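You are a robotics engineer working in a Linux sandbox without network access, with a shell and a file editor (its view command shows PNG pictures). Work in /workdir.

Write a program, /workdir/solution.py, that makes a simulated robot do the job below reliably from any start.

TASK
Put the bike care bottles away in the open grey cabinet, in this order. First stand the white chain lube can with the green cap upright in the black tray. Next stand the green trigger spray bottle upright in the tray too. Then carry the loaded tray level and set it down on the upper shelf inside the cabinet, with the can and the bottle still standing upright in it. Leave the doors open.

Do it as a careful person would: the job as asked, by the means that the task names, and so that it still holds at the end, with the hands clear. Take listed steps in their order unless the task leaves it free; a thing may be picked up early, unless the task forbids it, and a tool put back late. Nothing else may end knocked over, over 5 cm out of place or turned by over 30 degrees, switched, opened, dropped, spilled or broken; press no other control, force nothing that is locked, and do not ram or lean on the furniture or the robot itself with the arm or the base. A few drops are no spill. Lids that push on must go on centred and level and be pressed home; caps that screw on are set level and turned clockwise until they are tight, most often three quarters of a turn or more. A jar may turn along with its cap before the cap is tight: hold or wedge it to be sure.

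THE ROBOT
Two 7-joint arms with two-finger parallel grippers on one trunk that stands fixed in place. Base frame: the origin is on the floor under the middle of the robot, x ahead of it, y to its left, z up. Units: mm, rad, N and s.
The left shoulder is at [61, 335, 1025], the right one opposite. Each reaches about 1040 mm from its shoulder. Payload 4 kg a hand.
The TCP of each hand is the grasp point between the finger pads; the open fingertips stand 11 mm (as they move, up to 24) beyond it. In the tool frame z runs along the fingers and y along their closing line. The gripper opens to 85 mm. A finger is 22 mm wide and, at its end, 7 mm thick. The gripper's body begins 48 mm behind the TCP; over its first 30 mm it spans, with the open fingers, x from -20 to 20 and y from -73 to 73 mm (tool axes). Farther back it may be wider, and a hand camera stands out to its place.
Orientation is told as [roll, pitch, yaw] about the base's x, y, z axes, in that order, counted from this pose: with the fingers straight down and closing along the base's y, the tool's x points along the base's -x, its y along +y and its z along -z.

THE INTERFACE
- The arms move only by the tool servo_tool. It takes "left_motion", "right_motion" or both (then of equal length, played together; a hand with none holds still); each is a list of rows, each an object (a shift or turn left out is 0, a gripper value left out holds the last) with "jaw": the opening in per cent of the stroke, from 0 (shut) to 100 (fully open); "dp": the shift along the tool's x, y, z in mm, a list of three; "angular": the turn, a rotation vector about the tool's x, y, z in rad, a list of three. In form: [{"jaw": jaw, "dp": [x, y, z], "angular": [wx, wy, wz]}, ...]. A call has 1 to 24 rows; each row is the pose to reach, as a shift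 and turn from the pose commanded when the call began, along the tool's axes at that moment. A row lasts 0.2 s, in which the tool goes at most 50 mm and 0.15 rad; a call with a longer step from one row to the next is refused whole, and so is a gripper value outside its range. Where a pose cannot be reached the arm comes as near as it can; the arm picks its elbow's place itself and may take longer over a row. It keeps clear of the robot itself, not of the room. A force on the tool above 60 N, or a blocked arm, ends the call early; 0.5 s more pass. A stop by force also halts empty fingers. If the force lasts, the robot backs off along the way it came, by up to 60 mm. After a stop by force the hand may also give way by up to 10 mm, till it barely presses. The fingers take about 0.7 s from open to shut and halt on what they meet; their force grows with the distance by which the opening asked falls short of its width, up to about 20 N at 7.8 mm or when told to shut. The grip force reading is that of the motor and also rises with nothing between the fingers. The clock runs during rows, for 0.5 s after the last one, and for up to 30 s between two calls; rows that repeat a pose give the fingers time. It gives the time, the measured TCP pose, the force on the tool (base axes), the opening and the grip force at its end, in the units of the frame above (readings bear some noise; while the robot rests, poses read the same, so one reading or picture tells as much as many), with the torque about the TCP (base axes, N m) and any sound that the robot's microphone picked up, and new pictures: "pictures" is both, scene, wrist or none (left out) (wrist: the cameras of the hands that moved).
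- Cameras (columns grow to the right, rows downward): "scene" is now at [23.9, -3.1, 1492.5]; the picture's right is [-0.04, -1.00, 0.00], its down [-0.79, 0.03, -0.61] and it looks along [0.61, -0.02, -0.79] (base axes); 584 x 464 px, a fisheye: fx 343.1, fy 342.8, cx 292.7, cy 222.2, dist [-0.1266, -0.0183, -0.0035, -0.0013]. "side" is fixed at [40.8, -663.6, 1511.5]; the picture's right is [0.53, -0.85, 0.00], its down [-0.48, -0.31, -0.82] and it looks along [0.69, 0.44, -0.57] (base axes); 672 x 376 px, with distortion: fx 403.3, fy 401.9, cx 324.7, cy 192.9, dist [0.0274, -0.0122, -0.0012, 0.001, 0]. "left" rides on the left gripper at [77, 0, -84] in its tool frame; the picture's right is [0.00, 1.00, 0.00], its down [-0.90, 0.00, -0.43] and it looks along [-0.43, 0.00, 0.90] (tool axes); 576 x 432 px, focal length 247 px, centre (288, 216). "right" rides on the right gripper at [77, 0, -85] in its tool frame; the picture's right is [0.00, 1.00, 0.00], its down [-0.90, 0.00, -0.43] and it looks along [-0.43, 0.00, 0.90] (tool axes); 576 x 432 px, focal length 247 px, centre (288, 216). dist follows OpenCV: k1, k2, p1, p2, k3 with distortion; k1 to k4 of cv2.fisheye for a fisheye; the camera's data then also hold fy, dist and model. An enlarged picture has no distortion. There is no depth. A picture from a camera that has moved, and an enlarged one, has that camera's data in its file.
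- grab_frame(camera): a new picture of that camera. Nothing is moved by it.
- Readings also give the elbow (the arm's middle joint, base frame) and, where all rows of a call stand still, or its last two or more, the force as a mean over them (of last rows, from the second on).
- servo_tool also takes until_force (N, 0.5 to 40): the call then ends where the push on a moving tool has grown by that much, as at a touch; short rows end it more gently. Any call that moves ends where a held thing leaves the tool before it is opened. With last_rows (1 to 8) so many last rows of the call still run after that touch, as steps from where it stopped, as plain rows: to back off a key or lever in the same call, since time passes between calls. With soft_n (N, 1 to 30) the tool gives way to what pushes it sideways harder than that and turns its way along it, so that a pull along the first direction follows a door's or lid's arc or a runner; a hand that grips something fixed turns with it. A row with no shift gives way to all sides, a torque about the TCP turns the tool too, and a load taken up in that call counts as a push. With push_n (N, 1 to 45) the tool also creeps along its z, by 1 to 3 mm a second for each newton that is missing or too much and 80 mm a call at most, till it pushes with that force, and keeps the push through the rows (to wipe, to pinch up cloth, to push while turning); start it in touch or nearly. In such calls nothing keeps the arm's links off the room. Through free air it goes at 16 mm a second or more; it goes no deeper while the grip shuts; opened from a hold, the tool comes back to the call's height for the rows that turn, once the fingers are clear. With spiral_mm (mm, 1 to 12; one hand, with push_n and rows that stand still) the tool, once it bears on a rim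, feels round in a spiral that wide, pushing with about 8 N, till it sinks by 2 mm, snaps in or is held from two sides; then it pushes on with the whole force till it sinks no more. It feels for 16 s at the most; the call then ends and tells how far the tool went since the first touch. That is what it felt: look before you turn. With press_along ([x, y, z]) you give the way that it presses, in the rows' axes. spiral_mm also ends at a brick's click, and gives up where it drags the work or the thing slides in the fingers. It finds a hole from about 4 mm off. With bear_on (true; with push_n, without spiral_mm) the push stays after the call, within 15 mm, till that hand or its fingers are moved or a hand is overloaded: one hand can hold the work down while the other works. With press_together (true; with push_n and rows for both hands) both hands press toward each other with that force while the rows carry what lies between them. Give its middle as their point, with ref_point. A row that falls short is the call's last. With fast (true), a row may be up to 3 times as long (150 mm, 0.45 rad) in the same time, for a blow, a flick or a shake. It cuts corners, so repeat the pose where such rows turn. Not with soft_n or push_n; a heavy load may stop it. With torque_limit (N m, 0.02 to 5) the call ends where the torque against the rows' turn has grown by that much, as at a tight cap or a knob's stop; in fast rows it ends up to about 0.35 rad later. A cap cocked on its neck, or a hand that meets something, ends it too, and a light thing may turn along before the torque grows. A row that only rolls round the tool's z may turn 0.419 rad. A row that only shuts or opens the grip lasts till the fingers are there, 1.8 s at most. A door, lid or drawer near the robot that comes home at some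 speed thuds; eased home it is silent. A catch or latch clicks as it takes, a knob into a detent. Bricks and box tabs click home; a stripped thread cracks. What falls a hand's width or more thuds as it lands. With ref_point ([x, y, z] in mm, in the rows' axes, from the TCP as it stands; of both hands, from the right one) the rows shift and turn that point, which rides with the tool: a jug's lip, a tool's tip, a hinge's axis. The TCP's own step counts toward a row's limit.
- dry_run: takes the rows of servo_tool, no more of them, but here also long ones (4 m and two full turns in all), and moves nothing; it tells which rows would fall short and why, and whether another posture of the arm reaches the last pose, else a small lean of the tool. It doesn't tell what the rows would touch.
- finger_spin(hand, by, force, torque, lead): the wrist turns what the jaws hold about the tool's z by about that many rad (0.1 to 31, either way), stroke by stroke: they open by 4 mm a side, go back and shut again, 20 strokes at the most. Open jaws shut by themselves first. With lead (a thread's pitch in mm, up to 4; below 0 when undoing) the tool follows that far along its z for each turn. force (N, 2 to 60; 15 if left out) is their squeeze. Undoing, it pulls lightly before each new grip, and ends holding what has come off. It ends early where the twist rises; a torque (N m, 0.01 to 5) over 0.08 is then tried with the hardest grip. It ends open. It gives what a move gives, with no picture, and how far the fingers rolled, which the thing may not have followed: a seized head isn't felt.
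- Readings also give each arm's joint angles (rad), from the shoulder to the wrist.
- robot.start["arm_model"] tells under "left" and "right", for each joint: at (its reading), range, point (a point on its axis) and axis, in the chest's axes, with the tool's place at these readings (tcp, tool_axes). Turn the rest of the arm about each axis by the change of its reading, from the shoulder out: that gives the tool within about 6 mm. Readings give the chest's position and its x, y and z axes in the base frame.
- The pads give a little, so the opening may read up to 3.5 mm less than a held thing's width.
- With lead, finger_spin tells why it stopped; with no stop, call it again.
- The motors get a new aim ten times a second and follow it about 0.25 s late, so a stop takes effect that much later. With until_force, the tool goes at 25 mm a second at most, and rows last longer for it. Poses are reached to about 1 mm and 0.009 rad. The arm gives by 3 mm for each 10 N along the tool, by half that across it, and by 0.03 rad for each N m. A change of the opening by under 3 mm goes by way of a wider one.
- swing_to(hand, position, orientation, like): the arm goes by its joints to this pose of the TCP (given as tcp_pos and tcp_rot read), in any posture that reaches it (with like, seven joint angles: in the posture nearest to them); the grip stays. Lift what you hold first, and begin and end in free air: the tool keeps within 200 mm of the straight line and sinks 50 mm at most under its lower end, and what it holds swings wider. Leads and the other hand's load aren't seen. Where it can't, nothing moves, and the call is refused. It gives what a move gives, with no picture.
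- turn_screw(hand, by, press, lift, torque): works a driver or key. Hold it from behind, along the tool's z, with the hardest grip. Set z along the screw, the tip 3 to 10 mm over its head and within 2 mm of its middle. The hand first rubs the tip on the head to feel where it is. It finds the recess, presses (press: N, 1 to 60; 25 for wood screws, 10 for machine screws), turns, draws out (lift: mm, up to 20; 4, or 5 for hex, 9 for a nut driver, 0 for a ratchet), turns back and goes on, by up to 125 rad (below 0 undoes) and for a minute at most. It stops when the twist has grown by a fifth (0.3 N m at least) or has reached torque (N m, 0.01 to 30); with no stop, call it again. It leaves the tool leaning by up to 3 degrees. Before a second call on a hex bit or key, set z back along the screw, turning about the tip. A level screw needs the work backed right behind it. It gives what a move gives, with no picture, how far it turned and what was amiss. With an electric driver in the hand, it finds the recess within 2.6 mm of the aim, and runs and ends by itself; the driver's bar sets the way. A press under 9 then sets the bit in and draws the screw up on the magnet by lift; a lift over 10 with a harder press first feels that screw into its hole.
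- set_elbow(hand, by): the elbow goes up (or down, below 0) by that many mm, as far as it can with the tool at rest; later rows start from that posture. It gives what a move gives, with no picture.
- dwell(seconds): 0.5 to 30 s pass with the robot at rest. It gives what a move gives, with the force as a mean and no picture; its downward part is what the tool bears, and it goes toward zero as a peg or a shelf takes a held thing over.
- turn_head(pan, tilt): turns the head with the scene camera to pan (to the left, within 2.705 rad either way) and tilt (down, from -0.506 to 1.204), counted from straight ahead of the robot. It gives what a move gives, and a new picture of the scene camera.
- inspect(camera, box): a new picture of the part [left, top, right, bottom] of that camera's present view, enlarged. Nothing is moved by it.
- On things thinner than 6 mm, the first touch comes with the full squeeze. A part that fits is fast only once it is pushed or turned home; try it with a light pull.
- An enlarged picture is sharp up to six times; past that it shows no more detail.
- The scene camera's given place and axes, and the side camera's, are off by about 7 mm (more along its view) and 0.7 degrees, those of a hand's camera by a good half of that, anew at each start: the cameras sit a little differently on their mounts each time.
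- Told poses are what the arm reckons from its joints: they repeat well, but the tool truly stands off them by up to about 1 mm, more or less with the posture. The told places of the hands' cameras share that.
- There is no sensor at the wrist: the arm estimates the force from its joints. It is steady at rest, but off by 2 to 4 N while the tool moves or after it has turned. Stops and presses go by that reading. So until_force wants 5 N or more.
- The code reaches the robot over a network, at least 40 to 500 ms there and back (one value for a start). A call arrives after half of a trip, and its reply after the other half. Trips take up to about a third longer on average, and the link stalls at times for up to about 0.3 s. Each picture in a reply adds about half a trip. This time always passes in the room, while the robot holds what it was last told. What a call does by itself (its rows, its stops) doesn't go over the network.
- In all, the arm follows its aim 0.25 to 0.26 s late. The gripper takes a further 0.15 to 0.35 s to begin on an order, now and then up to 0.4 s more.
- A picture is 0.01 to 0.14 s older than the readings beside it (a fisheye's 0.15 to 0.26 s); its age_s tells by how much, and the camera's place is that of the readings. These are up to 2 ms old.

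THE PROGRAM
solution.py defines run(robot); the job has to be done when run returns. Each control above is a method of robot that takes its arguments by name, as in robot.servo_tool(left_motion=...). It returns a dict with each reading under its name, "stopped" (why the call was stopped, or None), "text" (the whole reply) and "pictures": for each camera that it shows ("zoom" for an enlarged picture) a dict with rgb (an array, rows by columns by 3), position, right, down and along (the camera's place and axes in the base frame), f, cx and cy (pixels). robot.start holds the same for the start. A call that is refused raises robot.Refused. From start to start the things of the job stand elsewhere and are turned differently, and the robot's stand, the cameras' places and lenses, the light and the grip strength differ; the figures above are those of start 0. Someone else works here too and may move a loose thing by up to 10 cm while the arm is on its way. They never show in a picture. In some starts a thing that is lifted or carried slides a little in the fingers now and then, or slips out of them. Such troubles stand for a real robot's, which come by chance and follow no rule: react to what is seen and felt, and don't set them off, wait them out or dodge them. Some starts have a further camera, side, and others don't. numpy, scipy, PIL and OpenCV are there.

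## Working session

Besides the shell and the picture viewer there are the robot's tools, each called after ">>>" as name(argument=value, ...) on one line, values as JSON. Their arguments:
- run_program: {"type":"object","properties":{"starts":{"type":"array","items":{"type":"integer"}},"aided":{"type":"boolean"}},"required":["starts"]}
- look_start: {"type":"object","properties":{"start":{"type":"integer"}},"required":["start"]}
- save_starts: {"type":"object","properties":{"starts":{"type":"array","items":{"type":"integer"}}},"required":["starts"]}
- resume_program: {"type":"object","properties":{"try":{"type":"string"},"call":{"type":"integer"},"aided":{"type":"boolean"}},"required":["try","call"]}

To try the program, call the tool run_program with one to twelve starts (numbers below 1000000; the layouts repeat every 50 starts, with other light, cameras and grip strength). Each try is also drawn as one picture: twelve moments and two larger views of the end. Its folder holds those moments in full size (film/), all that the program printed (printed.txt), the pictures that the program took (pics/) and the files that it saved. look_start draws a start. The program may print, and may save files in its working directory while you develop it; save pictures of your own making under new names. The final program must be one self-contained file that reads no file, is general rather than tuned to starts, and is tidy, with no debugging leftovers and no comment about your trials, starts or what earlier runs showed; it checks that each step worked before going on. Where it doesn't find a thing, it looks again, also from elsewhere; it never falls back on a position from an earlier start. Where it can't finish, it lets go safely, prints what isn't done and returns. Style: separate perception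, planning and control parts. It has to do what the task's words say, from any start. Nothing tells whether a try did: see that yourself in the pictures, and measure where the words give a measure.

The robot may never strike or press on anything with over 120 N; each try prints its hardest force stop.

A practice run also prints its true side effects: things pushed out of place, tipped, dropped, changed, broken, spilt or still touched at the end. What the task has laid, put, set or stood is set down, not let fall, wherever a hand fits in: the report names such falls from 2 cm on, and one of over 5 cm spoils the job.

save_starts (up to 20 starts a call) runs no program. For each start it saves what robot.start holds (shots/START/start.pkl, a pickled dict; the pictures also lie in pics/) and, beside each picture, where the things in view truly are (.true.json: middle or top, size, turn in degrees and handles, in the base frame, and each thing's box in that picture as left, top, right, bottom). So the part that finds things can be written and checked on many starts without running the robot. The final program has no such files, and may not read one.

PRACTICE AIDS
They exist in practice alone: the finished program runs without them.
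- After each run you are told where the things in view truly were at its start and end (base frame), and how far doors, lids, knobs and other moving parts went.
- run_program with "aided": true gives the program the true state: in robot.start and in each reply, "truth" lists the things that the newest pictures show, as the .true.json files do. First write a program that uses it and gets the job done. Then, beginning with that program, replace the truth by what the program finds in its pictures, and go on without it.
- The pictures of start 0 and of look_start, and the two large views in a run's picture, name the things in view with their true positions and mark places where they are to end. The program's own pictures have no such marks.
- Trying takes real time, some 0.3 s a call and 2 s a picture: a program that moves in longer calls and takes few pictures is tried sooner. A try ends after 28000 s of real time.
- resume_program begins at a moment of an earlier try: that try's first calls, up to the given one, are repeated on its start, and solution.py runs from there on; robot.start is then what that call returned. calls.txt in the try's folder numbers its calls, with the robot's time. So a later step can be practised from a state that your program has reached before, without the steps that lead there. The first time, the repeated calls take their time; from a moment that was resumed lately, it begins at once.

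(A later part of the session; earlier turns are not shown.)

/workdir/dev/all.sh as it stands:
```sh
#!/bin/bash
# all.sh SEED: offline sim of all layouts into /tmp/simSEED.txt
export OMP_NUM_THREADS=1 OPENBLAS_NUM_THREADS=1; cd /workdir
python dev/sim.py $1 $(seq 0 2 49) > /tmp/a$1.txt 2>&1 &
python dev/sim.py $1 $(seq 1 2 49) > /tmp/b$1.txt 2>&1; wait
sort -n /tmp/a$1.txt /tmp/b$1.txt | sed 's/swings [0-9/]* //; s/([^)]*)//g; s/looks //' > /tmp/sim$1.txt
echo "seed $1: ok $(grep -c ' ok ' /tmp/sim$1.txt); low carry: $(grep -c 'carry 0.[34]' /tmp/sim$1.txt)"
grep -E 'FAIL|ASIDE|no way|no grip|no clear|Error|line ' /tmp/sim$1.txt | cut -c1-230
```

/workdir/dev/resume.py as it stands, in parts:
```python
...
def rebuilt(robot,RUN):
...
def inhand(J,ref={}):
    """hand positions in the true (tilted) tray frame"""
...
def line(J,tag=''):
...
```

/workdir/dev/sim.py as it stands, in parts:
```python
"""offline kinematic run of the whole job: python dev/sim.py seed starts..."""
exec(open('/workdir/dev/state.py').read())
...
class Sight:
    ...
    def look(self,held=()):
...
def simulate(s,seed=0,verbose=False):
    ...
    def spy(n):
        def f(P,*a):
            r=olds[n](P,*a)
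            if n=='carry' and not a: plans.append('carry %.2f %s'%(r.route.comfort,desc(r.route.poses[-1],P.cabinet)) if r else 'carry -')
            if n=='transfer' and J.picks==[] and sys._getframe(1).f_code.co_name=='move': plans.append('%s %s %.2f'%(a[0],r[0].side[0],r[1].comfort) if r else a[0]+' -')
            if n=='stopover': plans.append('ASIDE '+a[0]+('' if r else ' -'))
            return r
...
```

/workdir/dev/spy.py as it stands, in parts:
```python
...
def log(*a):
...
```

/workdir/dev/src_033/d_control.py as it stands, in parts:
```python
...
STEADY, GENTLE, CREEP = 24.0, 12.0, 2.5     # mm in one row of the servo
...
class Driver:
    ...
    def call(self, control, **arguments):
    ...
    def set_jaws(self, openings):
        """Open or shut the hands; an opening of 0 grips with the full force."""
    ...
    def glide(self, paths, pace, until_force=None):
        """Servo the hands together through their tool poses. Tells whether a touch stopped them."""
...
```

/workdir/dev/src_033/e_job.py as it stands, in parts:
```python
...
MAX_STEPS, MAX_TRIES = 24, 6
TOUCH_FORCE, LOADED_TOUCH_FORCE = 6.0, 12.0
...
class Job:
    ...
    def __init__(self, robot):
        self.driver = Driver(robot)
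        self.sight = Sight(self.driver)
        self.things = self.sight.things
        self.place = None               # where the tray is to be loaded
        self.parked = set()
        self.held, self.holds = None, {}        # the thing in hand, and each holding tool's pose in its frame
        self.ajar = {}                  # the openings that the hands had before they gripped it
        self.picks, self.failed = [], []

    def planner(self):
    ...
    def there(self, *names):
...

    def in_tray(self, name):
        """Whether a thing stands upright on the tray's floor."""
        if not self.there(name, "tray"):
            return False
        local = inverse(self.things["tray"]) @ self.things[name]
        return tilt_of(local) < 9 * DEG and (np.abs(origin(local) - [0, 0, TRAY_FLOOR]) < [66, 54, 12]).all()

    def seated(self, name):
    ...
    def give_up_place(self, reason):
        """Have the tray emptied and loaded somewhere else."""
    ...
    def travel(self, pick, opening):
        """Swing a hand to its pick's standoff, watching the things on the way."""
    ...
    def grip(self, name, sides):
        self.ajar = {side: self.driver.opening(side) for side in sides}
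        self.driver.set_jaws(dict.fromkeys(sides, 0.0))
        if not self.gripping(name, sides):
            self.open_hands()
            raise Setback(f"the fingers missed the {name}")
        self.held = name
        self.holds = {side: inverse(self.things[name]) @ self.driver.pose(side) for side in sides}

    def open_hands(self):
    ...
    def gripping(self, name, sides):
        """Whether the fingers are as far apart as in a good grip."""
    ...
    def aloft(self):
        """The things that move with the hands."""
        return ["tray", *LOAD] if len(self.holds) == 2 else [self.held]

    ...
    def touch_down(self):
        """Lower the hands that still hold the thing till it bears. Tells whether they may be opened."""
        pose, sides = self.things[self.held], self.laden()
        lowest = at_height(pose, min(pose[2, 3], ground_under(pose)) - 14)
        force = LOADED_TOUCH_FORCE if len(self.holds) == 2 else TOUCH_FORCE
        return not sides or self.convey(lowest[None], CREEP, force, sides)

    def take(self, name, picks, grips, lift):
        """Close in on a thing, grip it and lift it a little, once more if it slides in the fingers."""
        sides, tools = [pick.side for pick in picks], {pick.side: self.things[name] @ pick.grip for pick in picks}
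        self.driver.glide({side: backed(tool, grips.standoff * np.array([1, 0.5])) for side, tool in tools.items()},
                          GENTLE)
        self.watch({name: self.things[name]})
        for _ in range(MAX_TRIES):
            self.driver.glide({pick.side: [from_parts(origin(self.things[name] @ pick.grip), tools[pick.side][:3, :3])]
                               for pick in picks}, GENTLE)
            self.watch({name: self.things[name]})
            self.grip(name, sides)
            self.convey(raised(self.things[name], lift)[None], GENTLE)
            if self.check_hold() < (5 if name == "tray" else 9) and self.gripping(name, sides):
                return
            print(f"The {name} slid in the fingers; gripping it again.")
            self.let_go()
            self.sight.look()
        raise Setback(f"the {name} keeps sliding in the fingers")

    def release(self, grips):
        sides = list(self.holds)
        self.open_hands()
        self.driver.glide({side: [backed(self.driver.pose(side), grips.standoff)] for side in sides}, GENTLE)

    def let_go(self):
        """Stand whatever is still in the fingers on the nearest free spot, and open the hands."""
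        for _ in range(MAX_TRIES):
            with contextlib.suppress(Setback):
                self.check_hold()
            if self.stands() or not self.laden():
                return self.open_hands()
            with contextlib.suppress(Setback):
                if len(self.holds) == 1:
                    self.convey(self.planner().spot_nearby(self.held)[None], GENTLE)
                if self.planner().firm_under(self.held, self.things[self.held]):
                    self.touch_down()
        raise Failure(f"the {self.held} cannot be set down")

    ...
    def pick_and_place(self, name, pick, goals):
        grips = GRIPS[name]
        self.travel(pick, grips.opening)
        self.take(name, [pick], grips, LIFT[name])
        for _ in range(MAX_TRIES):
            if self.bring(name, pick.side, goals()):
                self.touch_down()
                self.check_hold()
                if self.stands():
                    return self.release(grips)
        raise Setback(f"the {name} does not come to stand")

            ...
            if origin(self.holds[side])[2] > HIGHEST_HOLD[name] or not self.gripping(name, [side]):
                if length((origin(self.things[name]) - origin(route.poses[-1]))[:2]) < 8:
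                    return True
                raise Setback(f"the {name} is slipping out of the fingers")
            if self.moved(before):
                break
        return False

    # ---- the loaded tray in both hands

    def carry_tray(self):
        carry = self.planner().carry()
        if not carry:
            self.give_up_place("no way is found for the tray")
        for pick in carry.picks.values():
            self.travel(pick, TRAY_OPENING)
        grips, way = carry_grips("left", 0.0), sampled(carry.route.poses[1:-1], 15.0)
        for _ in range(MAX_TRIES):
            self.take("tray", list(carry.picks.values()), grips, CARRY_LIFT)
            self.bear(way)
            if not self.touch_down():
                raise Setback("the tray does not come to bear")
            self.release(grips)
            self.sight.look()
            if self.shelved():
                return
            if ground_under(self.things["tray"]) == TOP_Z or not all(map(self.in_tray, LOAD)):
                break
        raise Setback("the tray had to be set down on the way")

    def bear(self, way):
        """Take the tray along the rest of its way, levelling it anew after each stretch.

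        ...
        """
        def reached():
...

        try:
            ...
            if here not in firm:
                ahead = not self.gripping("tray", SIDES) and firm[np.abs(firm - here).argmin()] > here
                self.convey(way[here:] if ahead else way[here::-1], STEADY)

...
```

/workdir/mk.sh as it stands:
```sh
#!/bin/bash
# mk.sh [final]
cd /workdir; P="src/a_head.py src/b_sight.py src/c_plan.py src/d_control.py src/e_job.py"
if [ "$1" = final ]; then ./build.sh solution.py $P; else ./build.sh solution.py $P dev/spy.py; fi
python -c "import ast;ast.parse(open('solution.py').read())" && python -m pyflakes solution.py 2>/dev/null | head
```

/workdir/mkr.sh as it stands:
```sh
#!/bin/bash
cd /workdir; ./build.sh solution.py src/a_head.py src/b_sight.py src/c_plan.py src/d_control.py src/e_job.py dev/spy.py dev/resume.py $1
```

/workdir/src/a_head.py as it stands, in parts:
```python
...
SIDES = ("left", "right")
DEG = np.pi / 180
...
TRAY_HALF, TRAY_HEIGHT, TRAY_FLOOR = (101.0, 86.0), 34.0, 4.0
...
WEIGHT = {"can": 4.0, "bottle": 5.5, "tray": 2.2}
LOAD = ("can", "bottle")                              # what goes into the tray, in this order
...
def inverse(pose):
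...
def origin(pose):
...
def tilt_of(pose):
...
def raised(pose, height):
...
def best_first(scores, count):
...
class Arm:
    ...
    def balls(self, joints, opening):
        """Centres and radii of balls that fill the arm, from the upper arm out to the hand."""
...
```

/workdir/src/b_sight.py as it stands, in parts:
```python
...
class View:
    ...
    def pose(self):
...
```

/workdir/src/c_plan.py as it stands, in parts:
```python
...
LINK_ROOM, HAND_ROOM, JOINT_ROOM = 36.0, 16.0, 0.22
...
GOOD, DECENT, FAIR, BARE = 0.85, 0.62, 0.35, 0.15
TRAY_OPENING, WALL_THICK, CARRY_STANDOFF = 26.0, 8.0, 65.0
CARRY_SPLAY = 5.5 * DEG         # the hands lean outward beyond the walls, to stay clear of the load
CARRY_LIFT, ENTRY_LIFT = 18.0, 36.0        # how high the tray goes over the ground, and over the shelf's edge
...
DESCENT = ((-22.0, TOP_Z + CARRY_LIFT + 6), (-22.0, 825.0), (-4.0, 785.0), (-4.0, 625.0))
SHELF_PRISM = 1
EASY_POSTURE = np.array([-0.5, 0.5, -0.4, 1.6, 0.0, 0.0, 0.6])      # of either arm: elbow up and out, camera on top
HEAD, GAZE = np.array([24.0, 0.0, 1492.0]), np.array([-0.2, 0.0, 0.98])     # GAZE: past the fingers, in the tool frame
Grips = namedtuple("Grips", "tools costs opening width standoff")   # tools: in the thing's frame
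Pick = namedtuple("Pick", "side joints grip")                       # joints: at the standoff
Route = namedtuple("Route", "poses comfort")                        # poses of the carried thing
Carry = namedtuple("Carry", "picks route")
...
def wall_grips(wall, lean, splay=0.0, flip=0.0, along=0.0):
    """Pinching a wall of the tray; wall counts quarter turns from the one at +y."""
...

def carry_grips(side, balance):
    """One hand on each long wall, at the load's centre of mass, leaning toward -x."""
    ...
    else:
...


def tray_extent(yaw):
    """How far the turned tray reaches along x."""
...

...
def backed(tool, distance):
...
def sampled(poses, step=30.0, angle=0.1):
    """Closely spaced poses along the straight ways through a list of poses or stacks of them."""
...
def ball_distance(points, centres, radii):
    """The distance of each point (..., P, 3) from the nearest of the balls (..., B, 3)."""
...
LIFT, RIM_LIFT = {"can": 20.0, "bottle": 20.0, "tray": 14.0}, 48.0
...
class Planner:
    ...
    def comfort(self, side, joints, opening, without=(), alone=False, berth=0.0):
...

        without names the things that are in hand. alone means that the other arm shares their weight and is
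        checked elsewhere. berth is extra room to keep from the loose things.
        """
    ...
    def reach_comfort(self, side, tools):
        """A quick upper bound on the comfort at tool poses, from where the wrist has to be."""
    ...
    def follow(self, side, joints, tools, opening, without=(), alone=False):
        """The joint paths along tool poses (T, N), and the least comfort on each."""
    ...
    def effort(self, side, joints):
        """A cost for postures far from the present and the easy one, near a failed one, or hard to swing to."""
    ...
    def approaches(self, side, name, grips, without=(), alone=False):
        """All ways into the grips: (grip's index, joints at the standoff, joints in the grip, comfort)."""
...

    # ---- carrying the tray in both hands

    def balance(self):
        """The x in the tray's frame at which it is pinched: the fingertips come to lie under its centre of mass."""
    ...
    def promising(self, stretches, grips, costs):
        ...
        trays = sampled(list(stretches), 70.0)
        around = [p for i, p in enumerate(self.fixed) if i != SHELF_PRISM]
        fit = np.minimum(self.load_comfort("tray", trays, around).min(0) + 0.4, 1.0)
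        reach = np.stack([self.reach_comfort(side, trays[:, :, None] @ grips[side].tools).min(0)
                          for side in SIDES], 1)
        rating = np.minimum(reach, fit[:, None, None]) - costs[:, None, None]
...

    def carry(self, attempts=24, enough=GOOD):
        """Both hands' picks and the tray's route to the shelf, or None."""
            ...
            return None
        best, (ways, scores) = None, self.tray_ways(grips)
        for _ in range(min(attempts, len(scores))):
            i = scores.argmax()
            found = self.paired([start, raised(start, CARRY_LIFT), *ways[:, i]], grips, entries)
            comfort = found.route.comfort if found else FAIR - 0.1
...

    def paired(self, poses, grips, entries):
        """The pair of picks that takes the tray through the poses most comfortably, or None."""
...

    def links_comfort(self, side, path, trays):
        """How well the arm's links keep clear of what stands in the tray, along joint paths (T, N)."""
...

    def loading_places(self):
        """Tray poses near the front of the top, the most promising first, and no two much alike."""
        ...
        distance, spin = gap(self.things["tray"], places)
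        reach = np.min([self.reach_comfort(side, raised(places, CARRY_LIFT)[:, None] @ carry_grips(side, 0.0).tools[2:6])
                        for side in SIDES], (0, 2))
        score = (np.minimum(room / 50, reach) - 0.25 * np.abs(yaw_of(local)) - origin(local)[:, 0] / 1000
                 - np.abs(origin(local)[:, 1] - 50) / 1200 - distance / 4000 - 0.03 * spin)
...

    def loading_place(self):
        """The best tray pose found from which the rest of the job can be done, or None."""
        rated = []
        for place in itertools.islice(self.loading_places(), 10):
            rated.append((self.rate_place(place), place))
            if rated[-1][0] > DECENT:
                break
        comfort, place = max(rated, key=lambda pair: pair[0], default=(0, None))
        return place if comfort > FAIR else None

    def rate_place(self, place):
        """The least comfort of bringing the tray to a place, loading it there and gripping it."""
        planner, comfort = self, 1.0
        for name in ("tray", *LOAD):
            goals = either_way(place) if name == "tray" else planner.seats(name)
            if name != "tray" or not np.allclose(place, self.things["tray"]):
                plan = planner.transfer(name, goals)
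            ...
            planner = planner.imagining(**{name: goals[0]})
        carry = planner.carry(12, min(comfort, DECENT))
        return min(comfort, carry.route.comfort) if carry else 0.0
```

```bash
cd /workdir; cat dev/resume.py; sed -n '200,212p' runs/035_start121/calls.txt; grep -l -i "one" dev/e[1-6].py; ls runs | head -20
```

```text
# dev: rebuild the Job in a resumed run
exec(open('/workdir/dev/tr.py').read().replace('def desc(','def desc1('))
def rd(RUN,k): return pickle.load(open(f'/workdir/runs/{RUN}/look{k:03d}.pkl','rb'))
def rebuilt(robot,RUN):
    st=load(int(RUN.split('start')[-1])%50)[0]
    looks=[rd(RUN,k+1) for k in range(len(glob.glob(f'/workdir/runs/{RUN}/look*.pkl')))]
    for k in ('arm_model','chest position','chest axes'): robot.start[k]=st[k]
    if 't' not in robot.start:
        r=robot.dwell(seconds=0.5); robot.start.update({k:v for k,v in r.items() if k not in('chest position','chest axes')})
    k=max(i for i,l in enumerate(looks) if l['readings']['t']<=robot.start['t']+0.01)
    J=Job(robot); S=J.sight; r=looks[k]; b=looks[min(k+1,len(looks)-1)]['before']
    S.things.update(r['after']); S.clutter=r['clutter']; S.mounts.update(b['mounts']); S.pads_found=b['pads']; S.covariance=b['cov']; S.known={**S.mounts,**S.things}
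    S.views={'scene':View('scene',{**r['pics']['scene'],'rgb':cv2.imdecode(r['pics']['scene']['rgb'],1)},S.mounts)}; S.aim_head()
    return J
def watch(J):
    call=J.driver.call; C=J.things['cabinet']
    servo=J.driver.servo
    def sv(aims,u):
        st=servo(aims,u); r=J.driver.readings; th=from_truth(r.get('truth') or [])
        o=[]
        for s in SIDES:
            e=pose_error(J.driver.aims[s],J.driver.pose(s)); o.append('%s e%.1f/%.0f w%.1f F%s'%(s[0],length(e[:3]),1000*length(e[3:]),r[s+'_grip_width'],np.array(r[s+'_contact_force']).round(0)))
        if 'tray' in th:
            t=[x for x in r['truth'] if x['name']=='gear tray' and 'foot_top_z' in x][0]; T=at_height(th['tray'],t['centre'][2]-17)
            o+=[desc(T,C),'h%.0f'%(t['foot_top_z'][1]-t['foot_top_z'][0])]+[origin(inverse(T)@J.driver.pose(s)).round(0) for s in SIDES]
            cs={x['name']:np.array(x['centre']) for x in r['truth'] if 'foot_top_z' in x and length(np.array(x['centre'])-origin(T))<250}
            if 'lid' in cs: o+=['lid',carried(inverse(T),[cs['lid']])[0].round(0)]
        if len(J.holds)==2: o+=['d',(origin(J.driver.pose('left')@inverse(J.holds['left']))-origin(J.driver.pose('right')@inverse(J.holds['right']))).round(0)]
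        log('t%.1f'%r['t'],*o,(st or '')[:40]); return st
    J.driver.servo=sv
def inhand(J,ref={}):
    """hand positions in the true (tilted) tray frame"""
    r=J.driver.readings; tr=r.get('truth') or []; th=from_truth(tr)
    if 'tray' not in th: return None
    t=[x for x in tr if x['name']=='gear tray' and 'foot_top_z' in x][0]; T=at_height(th['tray'],t['centre'][2]-17)
    lid=[np.array(x['centre']) for x in tr if x['name']=='lid' and length(np.array(x['centre'])-origin(T))<250]
    if not lid: return None
    l=carried(inverse(T),lid)[0]; ref.setdefault('l',l); d=(l-ref['l'])/140
    T=T@shift(0,0,17)@turn('y',d[0])@turn('x',-d[1])@shift(0,0,-17)
    return np.array([origin(inverse(T)@J.driver.pose(s)) for s in SIDES]),d[:2]/DEG,T
def line(J,tag=''):
    h=inhand(J); r=J.driver.readings
    if h: log(tag,'t%.1f'%r['t'],desc(h[2],J.things['cabinet'])[:-4],'pr',h[1].round(0),*['%s w%.1f F%s'%(p.round(0),r[s+'_grip_width'],np.array(r[s+'_contact_force']).round(0)) for s,p in zip(SIDES,h[0])])
def watch2(J,always=False):
    call=J.driver.call; last=[None]
    def c(control,**k):
        r=call(control,**k); h=inhand(J)
        if h and control in('servo_tool','dwell') and len(J.holds)==2 and (always or last[0] is None or np.abs(h[0]-last[0]).max()>2.4 or r.get('stopped')): line(J,control[:2]); last[0]=h[0]
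        return r
    J.driver.call=c; inhand(J)
200 268.1 s grab_frame
201 268.4 s grab_frame
202 271.2 s servo_tool
203 271.4 s inspect
204 271.6 s grab_frame
205 271.8 s grab_frame
206 273.7 s servo_tool
207 275.2 s servo_tool
208 275.4 s inspect
209 275.6 s grab_frame
210 275.8 s grab_frame
211 280.4 s servo_tool
212 280.5 s inspect
dev/e5.py
dev/e6.py
004_start0
005_start0
006_start22
007_start22
008_start3
009_start3
010_start3
011_start0
011_start3
012_start3
013_start1
013_start2
014_start1
015_start1
016_start12
016_start16
016_start31
016_start37
016_start8
017_start50
```

```bash
cd /workdir; cat > dev/r5.py <<'E'
def run(robot):
    J=rebuilt(robot,'035_start121'); D=J.driver; D.call('grab_frame',camera='left'); inhand(J); line(J,'start')
    D.set_jaws({'left':34}); line(J,'left open')
    D.glide({'left':[backed(D.pose('left'),90)]},GENTLE)
    D.set_jaws({'right':0}); line(J,'shut')
    for i in range(5):
        D.glide({'right':[raised(D.pose('right'),12)]},GENTLE); line(J,'up'); log('   grip',D.readings['right_finger_force'],D.readings['right_torque'])
    D.call('dwell',seconds=5); line(J,'dwell')
    J.sight.look()
E
./mkr.sh dev/r5.py
```

```text
(no output)
```

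>>> resume_program(try="035_start121", call=205, aided=true)

```text
start 121: the program ran to its end; ended at 294 s after 14 calls; force stops 0; side effects: gear tray is still touched; picture: runs/036_start121/film.png
truly, at the start (base frame, mm): chain lube can middle [697.0, 198.0, 981.0], turned 31.0 degrees; gear tray top [782.0, -14.0, 903.0], turned -131.0 degrees; bike cleaner bottle middle [617.0, -406.0, 1012.0], turned -46.0 degrees; gear tray middle [782.0, -14.0, 917.0], turned -131.0 degrees; top garage cabinet shelf top [777.0, -120.0, 482.0], turned -90.0 degrees; bike cleaner bottle trigger middle [596.0, -384.0, 1080.0], turned to -0.0 degrees (shut 0.0, open 20.0)
truly, at the end (base frame, mm): chain lube can middle [687.0, -51.0, 1049.0], turned 35.0 degrees; gear tray top [637.0, -52.0, 967.0], turned -86.0 degrees; bike cleaner bottle middle [596.0, -59.0, 1080.0], turned 3.0 degrees; gear tray middle [637.0, -53.0, 981.0], turned -86.0 degrees; top garage cabinet shelf top [777.0, -120.0, 482.0], turned -90.0 degrees; lid middle [687.0, -54.0, 1121.0], turned 35.0 degrees; bike cleaner bottle trigger middle [565.0, -64.0, 1148.0], turned to -0.0 degrees (shut 0.0, open 20.0)
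truly, parts that move: bike cleaner bottle trigger turns from 0 (shut) to 20 (open) degrees: -0 at the start, -0 to -0 on the way, -0 at the end; top tool cabinet drawer slides from 0 (shut) to 375 (open) mm: 0 at the start, 0 to 0 on the way, 0 at the end
```

```bash
cd /workdir; cat runs/036_start121/log.txt | cut -c1-200
```

```text
start t273.3 (103 62 900 1 pr [0. 0.] [-8. 79. 33.] w25.6 F[-1.  1. -1.] [ -9. -81.  33.] w26.4 F[-2.  0. -0.]
left open t274.9 (103 62 900 1 pr [0. 0.] [-8. 79. 33.] w33.5 F[-1.  1. -2.] [ -9. -81.  33.] w26.4 F[-1.  0. -0.]
shut t279.0 (97 65 901 4 pr [ 0. -0.] [-45.  97. 105.] w33.5 F[-0.  3. -2.] [ -7. -83.  31.] w5.2 F[-1.  0. -2.]
up t280.6 (97 66 915 4 pr [-0. -1.] [-45.  99.  89.] w33.5 F[-1.  2.  0.] [ -7. -83.  32.] w4.8 F[ -2.   1. -10.]
   grip 34.6 [-0.99, -0.33, -0.27]
up t282.0 (98 67 928 4 pr [-0. -2.] [-46.  98.  75.] w33.5 F[-1.  2. -0.] [ -8. -83.  31.] w4.8 F[ -2.   0. -11.]
   grip 35.1 [-0.77, -0.67, -0.12]
up t283.5 (98 66 940 4 pr [-0. -2.] [-46.  99.  63.] w33.5 F[-1.  1.  1.] [ -8. -83.  31.] w4.8 F[ -2.  -0. -10.]
   grip 35.1 [-0.63, -0.29, 0.01]
up t285.7 (98 66 952 4 pr [-0. -2.] [-46.  98.  51.] w33.5 F[-2.  2.  1.] [ -8. -82.  31.] w4.8 F[ -1.  -1. -10.]
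   grip 35.2 [-0.75, -0.22, 0.0]
up t287.2 (98 67 964 4 pr [-0. -2.] [-46.  97.  39.] w33.5 F[-2.  2.  2.] [ -8. -83.  31.] w4.8 F[ -1.   0. -11.]
   grip 34.9 [-0.97, -0.31, -0.12]
dwell t292.8 (98 67 964 4 pr [-0. -2.] [-46.  97.  38.] w33.5 F[-2.  3.  2.] [ -8. -83.  32.] w4.8 F[ -1.   0. -11.]
  1 t293 4.7s w 34 5 cab(539 -119 -0 0 t0) 0.80 tra(105 50 901 4 t0) 0.20 bot(55 55 904 14 t0) 0.33 can(71 67 904 0 t0) 0.53
```

View /workdir/runs/036_start121/film.png

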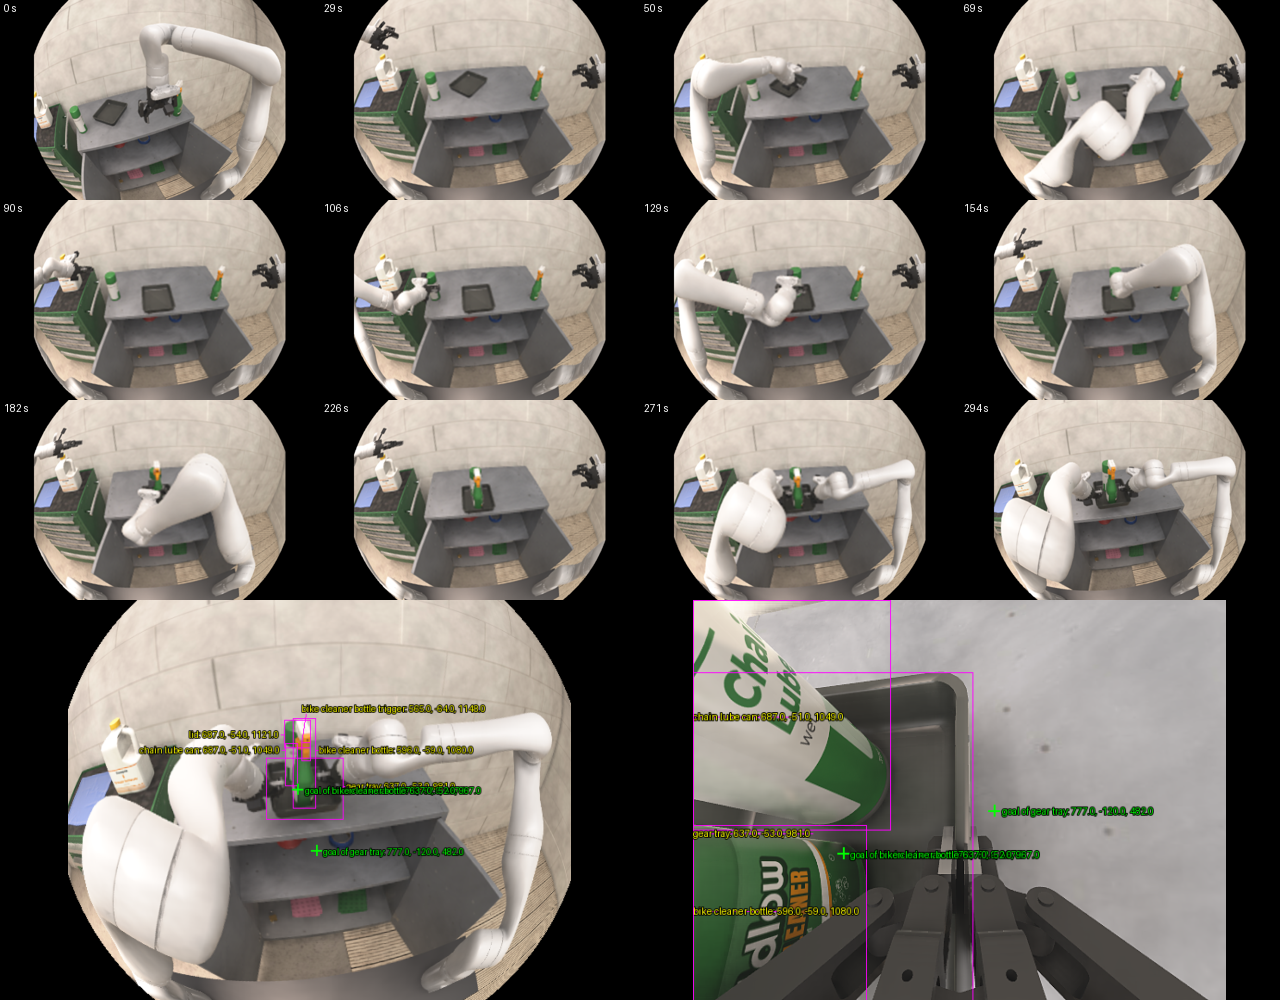

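```bash
cd /workdir; while pgrep -f dev/sim.py >/dev/null; do sleep 5; done; cat /tmp/all21.log; python - <<'E'
import re
p='src/c_plan.py'; s=open(p).read()
old=s[s.index("def carry_grips(side, balance):"):s.index("def tray_extent(yaw):")]
new='''def carry_grips(sides, balance):
    """For each carrying hand: on its long wall, or alone on either, at the load's centre of mass, leaning toward -x."""
    lean = np.arange(16, 49, 4) * DEG
    tools = {"left": wall_grips(0, lean, CARRY_SPLAY, 0.0, balance),
             "right": wall_grips(2, -lean, CARRY_SPLAY, np.pi, -balance)}
    if len(sides) == 1:
        tools, lean = {sides[0]: np.concatenate(list(tools.values()))}, np.tile(lean, 2)
    return {side: Grips(tools[side], 0.1 * np.abs(lean - 26 * DEG), TRAY_OPENING, WALL_THICK, CARRY_STANDOFF)
            for side in sides}


'''
s=s.replace(old,new)
s=s.replace("alone means that the other arm shares their weight and is\n        checked elsewhere.","shared means that the other arm bears half their weight\n        and is checked elsewhere.")
s=re.sub(r"\balone(?=[=,):\s])(?! on either)",'shared',s)
s=s.replace("    # ---- carrying the tray in both hands","    # ---- carrying the loaded tray")
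s=s.replace('''        around = [p for i, p in enumerate(self.fixed) if i != SHELF_PRISM]
''','''        around = [p for i, p in enumerate(self.fixed) if i != SHELF_PRISM] + list(self.posts.values())
''')
s=s.replace('''        reach = np.stack([self.reach_comfort(side, trays[:, :, None] @ grips[side].tools).min(0)
                          for side in SIDES], 1)''','''        reach = np.stack([self.reach_comfort(side, trays[:, :, None] @ grips[side].tools).min(0) for side in grips], 1)''')
old=s[s.index("    def carry(self, attempts=24"):s.index("        best, (ways, scores) = None")]
new='''    def carry(self, sides, attempts=24, enough=GOOD):
        """These hands' picks and the tray's route to the shelf, or None."""
        start, grips = self.things["tray"], carry_grips(sides, self.balance())
        entries = {side: self.approaches(side, "tray", grips[side], LOAD, shared=len(sides) == 2) for side in sides}
        if not all(len(entry[0]) for entry in entries.values()):
            return None
'''
s=s.replace(old,new)
s=s.replace("found = self.paired([start","found = self.best_picks([start")
old=s[s.index("    def paired(self, poses, grips, entries):"):s.index("    def links_comfort(")]
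new='''    def best_picks(self, poses, grips, entries):
        """The carry with the picks that take the tray through the poses most comfortably, or None."""
        trays, tracks, shared = sampled(poses), [], len(entries) == 2
        for side, (index, ready, holding, comfort) in entries.items():
            tools = trays[:, None] @ grips[side].tools[index]
            tools = np.concatenate([tools, sampled([tools[-1], backed(tools[-1], CARRY_STANDOFF)])[1:]])
            path, on_way = self.follow(side, holding, tools, TRAY_OPENING, WEIGHT, shared)
            comfort = np.minimum(np.minimum(comfort, on_way), self.links_comfort(side, path[:len(trays)], trays))
            score = comfort - grips[side].costs[index] - 0.5 * self.effort(side, ready)
            keep = [i for i in best_first(score, 8) if comfort[i] > FAIR]
            if not keep:
                return None
            tracks.append(([Pick(side, ready[i], grips[side].tools[index[i]]) for i in keep],
                           comfort[keep], score[keep], *self.arms[side].balls(path[:, keep], TRAY_OPENING)))
        picks, comforts, scores, centres, (radii, *_) = zip(*tracks)
        comfort, score = comforts[0], scores[0]
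        if shared:
            left, right = np.broadcast_arrays(centres[0][:, :, None], centres[1][:, None])
            apart = (ball_distance(left, right, radii) - radii).min((0, -1)) / LINK_ROOM
            comfort, score = np.minimum(np.minimum.outer(*comforts), apart), np.add.outer(*scores)
        best = np.unravel_index((comfort + 0.5 * score).argmax(), comfort.shape)
        if comfort[best] <= FAIR:
            return None
        return Carry([options[i] for options, i in zip(picks, best)], Route(poses, comfort[best]))

'''
s=s.replace(old,new)
s=s.replace("    def loading_places(self):","    def loading_places(self, sides):")
s=s.replace('''        reach = np.min([self.reach_comfort(side, raised(places, CARRY_LIFT)[:, None] @ carry_grips(side, 0.0).tools[2:6])
                        for side in SIDES], (0, 2))
''','''        reach = np.min([self.reach_comfort(side, raised(places, CARRY_LIFT)[:, None] @ grips.tools[2:6])
                        for side, grips in carry_grips(sides, 0.0).items()], (0, 2))
''')
old=s[s.index("    def loading_place(self):"):s.index("        planner, comfort = self, 1.0")]
new='''    def loading_place(self):
        """The best tray pose found from which the rest of the job can be done, with both hands if it can; or None."""
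        for sides in CARRIERS:
            rated = []
            for place in itertools.islice(self.loading_places(sides), 10):
                rated.append((self.rate_place(place, sides), place))
                if rated[-1][0] > DECENT:
                    break
            comfort, place = max(rated, key=lambda pair: pair[0], default=(0, None))
            if comfort > FAIR:
                return place
        return None

    def rate_place(self, place, sides):
        """The least comfort of bringing the tray to a place, loading it there and carrying it off in these hands."""
'''
s=s.replace(old,new)
s=s.replace("planner.carry(12, min(comfort, DECENT))","planner.carry(sides, 12, min(comfort, DECENT))")
s=s.replace("SHELF_PRISM = 1\n",'''CARRIERS = (SIDES, ("right",), ("left",))       # the hands that carry the loaded tray: both, wherever both fit
SHELF_PRISM = 1
''')
open(p,'w').write(s)

p='src/e_job.py'; s=open(p).read()
s=s.replace('''        self.held, self.holds = None, {}        # the thing in hand, and each holding tool's pose in its frame
''','''        self.held, self.holds = None, {}        # the thing in hand, and each holding tool's pose in its frame
        self.riders = []                # what stands on it
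''')
s=s.replace('''        self.held = name
        self.holds = {side: inv''','''        self.held = name
        self.riders = [other for other in LOAD if name == "tray" and self.over_tray(other)]
        self.holds = {side: inv''')
s=s.replace('''        return ["tray", *LOAD] if len(self.holds) == 2 else [self.held]''','''        return [self.held, *self.riders]''')
s=s.replace("force = LOADED_TOUCH_FORCE if len(self.holds) == 2 else TOUCH_FORCE","force = LOADED_TOUCH_FORCE if self.riders else TOUCH_FORCE")
s=s.replace("                if len(self.holds) == 1:\n","                if not self.riders:\n")
s=s.replace('''    def in_tray(self, name):
        """Whether a thing stands upright on the tray's floor."""
        if not self.there(name, "tray"):
            return False
        local = inverse(self.things["tray"]) @ self.things[name]
        return tilt_of(local) < 9 * DEG and (np.abs(origin(local) - [0, 0, TRAY_FLOOR]) < [66, 54, 12]).all()
''','''    def over_tray(self, name):
        local = inverse(self.things["tray"]) @ self.things[name]
        return tilt_of(local) < 9 * DEG and (np.abs(origin(local) - [0, 0, TRAY_FLOOR]) < [66, 54, 12]).all()

    def in_tray(self, name):
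        """Whether a thing is seen to stand upright on the tray's floor."""
        return self.there(name, "tray") and self.over_tray(name)
''')
old=s[s.index("    # ---- the loaded tray in both hands"):s.index("            self.bear(way)")]
new='''    # ---- the loaded tray

    def carry_tray(self):
        carry = next(filter(None, map(self.planner().carry, CARRIERS)), None)
        if not carry:
            self.give_up_place("no way is found for the tray")
        for pick in carry.picks:
            self.travel(pick, TRAY_OPENING)
        way = sampled(carry.route.poses[1:-1], 15.0)
        for _ in range(MAX_TRIES):
            self.take("tray", carry.picks, CARRY_STANDOFF, CARRY_LIFT)
'''
s=s.replace(old,new)
s=s.replace("            self.release(grips)\n            self.sight.look()","            self.release(CARRY_STANDOFF)\n            self.sight.look()")
s=s.replace("return self.release(grips)","return self.release(grips.standoff)")
s=s.replace("def release(self, grips):","def release(self, standoff):").replace("backed(self.driver.pose(side), grips.standoff)] for side in sides}","backed(self.driver.pose(side), standoff)] for side in sides}")
s=s.replace("def take(self, name, picks, grips, lift):","def take(self, name, picks, standoff, lift):")
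s=s.replace('''        self.driver.glide({side: backed(tool, grips.standoff * np.array([1, 0.5])) for side, tool in tools.items()},
                          GENTLE)''','''        self.driver.glide({side: backed(tool, standoff * np.array([1, 0.5])) for side, tool in tools.items()}, GENTLE)''')
s=s.replace("self.take(name, [pick], grips, LIFT[name])","self.take(name, [pick], grips.standoff, LIFT[name])")
s=s.replace('not self.gripping("tray", SIDES)','not self.gripping("tray", self.holds)')
open(p,'w').write(s)
p='dev/sim.py'; s=open(p).read()
s=s.replace("if n=='carry' and not a: plans.append('carry %.2f %s'%(r.route.comfort,","if n=='carry' and len(a)==1: plans.append('carry %.2f %s %s'%(r.route.comfort,'' if len(a[0])==2 else 'ALONE',")
open(p,'w').write(s)
E
sed -i 's/FAIL|ASIDE/FAIL|ALONE|ASIDE/' dev/all.sh; grep -n "alone\|shared" src/c_plan.py | cut -c1-150; export OMP_NUM_THREADS=1; python dev/sim.py 0 15 3 | cut -c1-250
```

```text
seed 21: ok 49; low carry: 1
 3 ok    48s 78 can l 1.00 | tray l 0.45 | can r 1.00 | bottle - | ASIDE bottle | bottle r 0.89 | carry 0.69   slip can 900 moved bottle slip bottle 900 slip bottle 900 the can is slipping out of the fingers The bottle slid in the
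15 FAIL  19s 2   STOP there is no place at which the tr
57:    """For each carrying hand: on its long wall, or alone on either, at the load's centre of mass, leaning toward -x."""
149:    def comfort(self, side, joints, opening, without=(), shared=False, berth=0.0):
152:        without names the things that are in hand. shared means that the other arm bears half their weight
162:        if not shared:
168:        load = sum(WEIGHT[name] for name in without) / (2 if shared else 1)
195:    def follow(self, side, joints, tools, opening, without=(), shared=False):
200:            comfort[through] = self.comfort(side, path[:, through], opening, without, shared).min(0)
292:    def approaches(self, side, name, grips, without=(), shared=False):
297:        comfort = self.comfort(side, ready, grips.opening, without, shared)
302:        path, on_way = self.follow(side, ready, way_in, grips.opening, (name, *without), shared)
472:        entries = {side: self.approaches(side, "tray", grips[side], LOAD, shared=len(sides) == 2) for side in sides}
491:        trays, tracks, shared = sampled(poses), [], len(entries) == 2
495:            path, on_way = self.follow(side, holding, tools, TRAY_OPENING, WEIGHT, shared)
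505:        if shared:
15 ok    40s looks 44 swings 30/27 tray r 1.00 | can r 1.00 | bottle r 0.89 | carry - | carry 0.96 ALONE (133.0 80.0 482.0 0.0) 
 3 ok    29s looks 48 swings 33/27 tray r 1.00 | can l 1.00 | bottle r 0.89 | carry 0.67  (154.4 20.0 482.0 10.0) 
```

```bash
cd /workdir; ./mk.sh
```

```text
(no output)
```

>>> run_program(starts=[115,165,126,128])

```text
start 115: the program ran to its end; ended at 662 s after 661 calls; force stops 0; side effects: none; picture: runs/037_start115/film.png
truly, at the start (base frame, mm): chain lube can middle [613.0, -363.0, 981.0], turned -102.0 degrees; gear tray top [448.0, -448.0, 903.0], turned 123.0 degrees; bike cleaner bottle middle [222.0, -798.0, 1012.0], turned -70.0 degrees; gear tray middle [448.0, -448.0, 917.0], turned 123.0 degrees; top garage cabinet shelf top [429.0, -599.0, 482.0], turned -135.0 degrees; lid middle [613.0, -363.0, 1053.0], turned -102.0 degrees; bike cleaner bottle trigger middle [211.0, -769.0, 1080.0], turned to -0.0 degrees (shut 0.0, open 20.0)
truly, at the end (base frame, mm): chain lube can middle [445.0, -525.0, 567.0], turned -110.0 degrees; gear tray top [406.0, -482.0, 485.0], turned 47.0 degrees; bike cleaner bottle middle [379.0, -458.0, 598.0], turned -40.0 degrees; gear tray middle [406.0, -482.0, 499.0], turned 47.0 degrees; top garage cabinet shelf top [429.0, -599.0, 482.0], turned -135.0 degrees; bike cleaner bottle trigger middle [355.0, -438.0, 666.0], turned to -0.0 degrees (shut 0.0, open 20.0); lid middle [445.0, -525.0, 639.0], turned -110.0 degrees; funnel middle [509.0, -602.0, 544.0], turned -141.0 degrees; left garage cabinet door middle [414.0, -38.0, 470.0], turned to 105.0 degrees (shut 0.0, open 105.0); masking tape middle [391.0, -707.0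, 494.0], turned -133.0 degrees
truly, parts that move: bike cleaner bottle trigger turns from 0 (shut) to 20 (open) degrees: -0 at the start, -0 to -0 on the way, -0 at the end; left garage cabinet door turns from 0 (shut) to 105 (open) degrees: 105 at the start, 105 to 105 on the way, 105 at the end
Setback: a swing went astray (None).
Setback: a swing went astray (None).
Setback: a swing went astray (None).
Setback: a swing went astray (None).
Setback: the arm finds no way to swing.
   slid tray 11 look 48
The tray slid in the fingers; gripping it again.
   slid tray -8 look 50
   slid tray 10 look 53
The tray slid in the fingers; gripping it again.
   slid tray -7 look 55
   slid tray 8 look 58
The tray slid in the fingers; gripping it again.
   slid tray -6 look 60
   slid tray 10 look 63
The tray slid in the fingers; gripping it again.
   slid tray -8 look 65
   slid tray 10 look 68
The tray slid in the fingers; gripping it again.
   slid tray -8 look 70
   slid tray 9 look 73
The tray slid in the fingers; gripping it again.
   slid tray -7 look 75
Setback: the tray keeps sliding in the fingers.
   slid tray 10 look 84
The tray slid in the fingers; gripping it again.
   slid tray -8 look 86
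   slid tray 9 look 89
The tray slid in the fingers; gripping it again.
   slid tray -7 look 91
   slid tray 10 look 94
The tray slid in the fingers; gripping it again.
   slid tray -8 look 96
   slid tray 11 look 99
The tray slid in the fingers; gripping it again.
   slid tray -8 look 101
   slid tray 9 look 104
The tray slid in the fingers; gripping it again.
   slid tray -7 look 106
   slid tray 9 look 109
The tray slid in the fingers; gripping it again.
   slid tray -8 look 111
Setback: the tray keeps sliding in the fingers.
Setback: a swing went astray (None).
   slid tray 11 look 130
The tray slid in the fingers; gripping it again.
   slid tray -7 look 132
   slid tray 6 look 135
The tray slid in the fingers; gripping it again.
   slid tray -6 look 137
The loaded tray stands on the upper shelf.

start 165: the program ran to its end; ended at 376 s after 303 calls; force stops 0; side effects: none; picture: runs/037_start165/film.png
truly, at the start (base frame, mm): chain lube can middle [613.0, -363.0, 981.0], turned -102.0 degrees; gear tray top [448.0, -448.0, 903.0], turned 123.0 degrees; bike cleaner bottle middle [222.0, -798.0, 1012.0], turned -70.0 degrees; gear tray middle [448.0, -448.0, 917.0], turned 123.0 degrees; top garage cabinet shelf top [429.0, -599.0, 482.0], turned -135.0 degrees; lid middle [613.0, -363.0, 1053.0], turned -102.0 degrees; bike cleaner bottle trigger middle [211.0, -769.0, 1080.0], turned to -0.0 degrees (shut 0.0, open 20.0)
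truly, at the end (base frame, mm): chain lube can middle [448.0, -506.0, 567.0], turned -101.0 degrees; gear tray top [411.0, -470.0, 485.0], turned -134.0 degrees; bike cleaner bottle middle [381.0, -443.0, 598.0], turned -44.0 degrees; gear tray middle [411.0, -470.0, 499.0], turned -134.0 degrees; top garage cabinet shelf top [429.0, -599.0, 482.0], turned -135.0 degrees; bike cleaner bottle trigger middle [359.0, -421.0, 666.0], turned to -0.0 degrees (shut 0.0, open 20.0); lid middle [448.0, -506.0, 639.0], turned -101.0 degrees; left garage cabinet door middle [414.0, -38.0, 470.0], turned to 105.0 degrees (shut 0.0, open 105.0); funnel middle [509.0, -602.0, 544.0], turned -141.0 degrees; masking tape middle [391.0, -707.0, 494.0], turned -133.0 degrees
truly, parts that move: bike cleaner bottle trigger turns from 0 (shut) to 20 (open) degrees: -0 at the start, -0 to -0 on the way, -0 at the end; left garage cabinet door turns from 0 (shut) to 105 (open) degrees: 105 at the start, 105 to 105 on the way, 105 at the end
Setback: the tray is no longer where it was.
Setback: a swing went astray (None).
Setback: a swing went astray (None).
Setback: a swing went astray (None).
Setback: a swing went astray (None).
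   slid tray 7 look 52
The tray slid in the fingers; gripping it again.
   slid tray 4 look 59
The loaded tray stands on the upper shelf.

start 126: the program ran to its end; ended at 298 s after 244 calls; force stops 0; side effects: none; picture: runs/037_start126/film.png
truly, at the start (base frame, mm): chain lube can middle [588.0, 88.0, 981.0], turned 25.0 degrees; gear tray top [854.0, -28.0, 903.0], turned 142.0 degrees; bike cleaner bottle middle [687.0, -309.0, 1012.0], turned -49.0 degrees; gear tray middle [854.0, -28.0, 917.0], turned 142.0 degrees; top garage cabinet shelf top [777.0, -120.0, 482.0], turned -90.0 degrees; bike cleaner bottle trigger middle [667.0, -286.0, 1080.0], turned to -0.0 degrees (shut 0.0, open 20.0); lid middle [588.0, 88.0, 1053.0], turned 25.0 degrees
truly, at the end (base frame, mm): chain lube can middle [730.0, -108.0, 567.0], turned 15.0 degrees; gear tray top [683.0, -99.0, 485.0], turned 80.0 degrees; bike cleaner bottle middle [657.0, -96.0, 598.0], turned 170.0 degrees; gear tray middle [683.0, -99.0, 499.0], turned 80.0 degrees; top garage cabinet shelf top [777.0, -120.0, 482.0], turned -90.0 degrees; bike cleaner bottle trigger middle [687.0, -102.0, 666.0], turned to -0.0 degrees (shut 0.0, open 20.0); lid middle [730.0, -107.0, 639.0], turned 15.0 degrees; masking tape middle [826.0, -224.0, 494.0], turned -88.0 degrees; funnel middle [836.0, 43.0, 544.0], turned -96.0 degrees; left garage cabinet door middle [369.0, 265.0, 470.0], turned to 105.0 degrees (shut 0.0, open 105.0); right garage cabinet door middle [369.0, -506.0, 470.0], turned to 105.0 degrees (shut 0.0, open 105.0)
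truly, parts that move: bike cleaner bottle trigger turns from 0 (shut) to 20 (open) degrees: -0 at the start, -0 to -0 on the way, -0 at the end; left garage cabinet door turns from 0 (shut) to 105 (open) degrees: 105 at the start, 105 to 105 on the way, 105 at the end; right garage cabinet door turns from 0 (shut) to 105 (open) degrees: 105 at the start, 105 to 105 on the way, 105 at the end
Setback: the tray is no longer where it was.
   slid tray 4 look 48
The loaded tray stands on the upper shelf.

start 128: the program ran to its end; ended at 336 s after 241 calls; force stops 0; side effects: none; picture: runs/037_start128/film.png
truly, at the start (base frame, mm): chain lube can middle [812.0, 90.0, 981.0], turned 54.0 degrees; gear tray top [823.0, -126.0, 903.0], turned -98.0 degrees; bike cleaner bottle middle [707.0, -386.0, 1012.0], turned 64.0 degrees; gear tray middle [823.0, -126.0, 917.0], turned -98.0 degrees; top garage cabinet shelf top [777.0, -120.0, 482.0], turned -90.0 degrees; bike cleaner bottle trigger middle [694.0, -413.0, 1080.0], turned to -0.0 degrees (shut 0.0, open 20.0)
truly, at the end (base frame, mm): chain lube can middle [738.0, -108.0, 567.0], turned 43.0 degrees; gear tray top [690.0, -101.0, 485.0], turned -101.0 degrees; bike cleaner bottle middle [647.0, -93.0, 598.0], turned -13.0 degrees; gear tray middle [690.0, -101.0, 499.0], turned -101.0 degrees; top garage cabinet shelf top [777.0, -120.0, 482.0], turned -90.0 degrees; bike cleaner bottle trigger middle [617.0, -86.0, 666.0], turned to -0.0 degrees (shut 0.0, open 20.0); lid middle [738.0, -108.0, 639.0], turned 43.0 degrees; left garage cabinet door middle [369.0, 266.0, 470.0], turned to 105.0 degrees (shut 0.0, open 105.0); masking tape middle [826.0, -224.0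, 494.0], turned -88.0 degrees; funnel middle [875.0, -7.0, 544.0], turned -96.0 degrees; right garage cabinet door middle [369.0, -506.0, 470.0], turned to 105.0 degrees (shut 0.0, open 105.0)
truly, parts that move: bike cleaner bottle trigger turns from 0 (shut) to 20 (open) degrees: -0 at the start, -0 to -0 on the way, -0 at the end; top tool cabinet drawer slides from 0 (shut) to 375 (open) mm: 0 at the start, 0 to 0 on the way, 0 at the end; left garage cabinet door turns from 0 (shut) to 105 (open) degrees: 105 at the start, 105 to 105 on the way, 105 at the end; right garage cabinet door turns from 0 (shut) to 105 (open) degrees: 105 at the start, 105 to 105 on the way, 105 at the end
   slid can 5 look 21
The loaded tray stands on the upper shelf.
```

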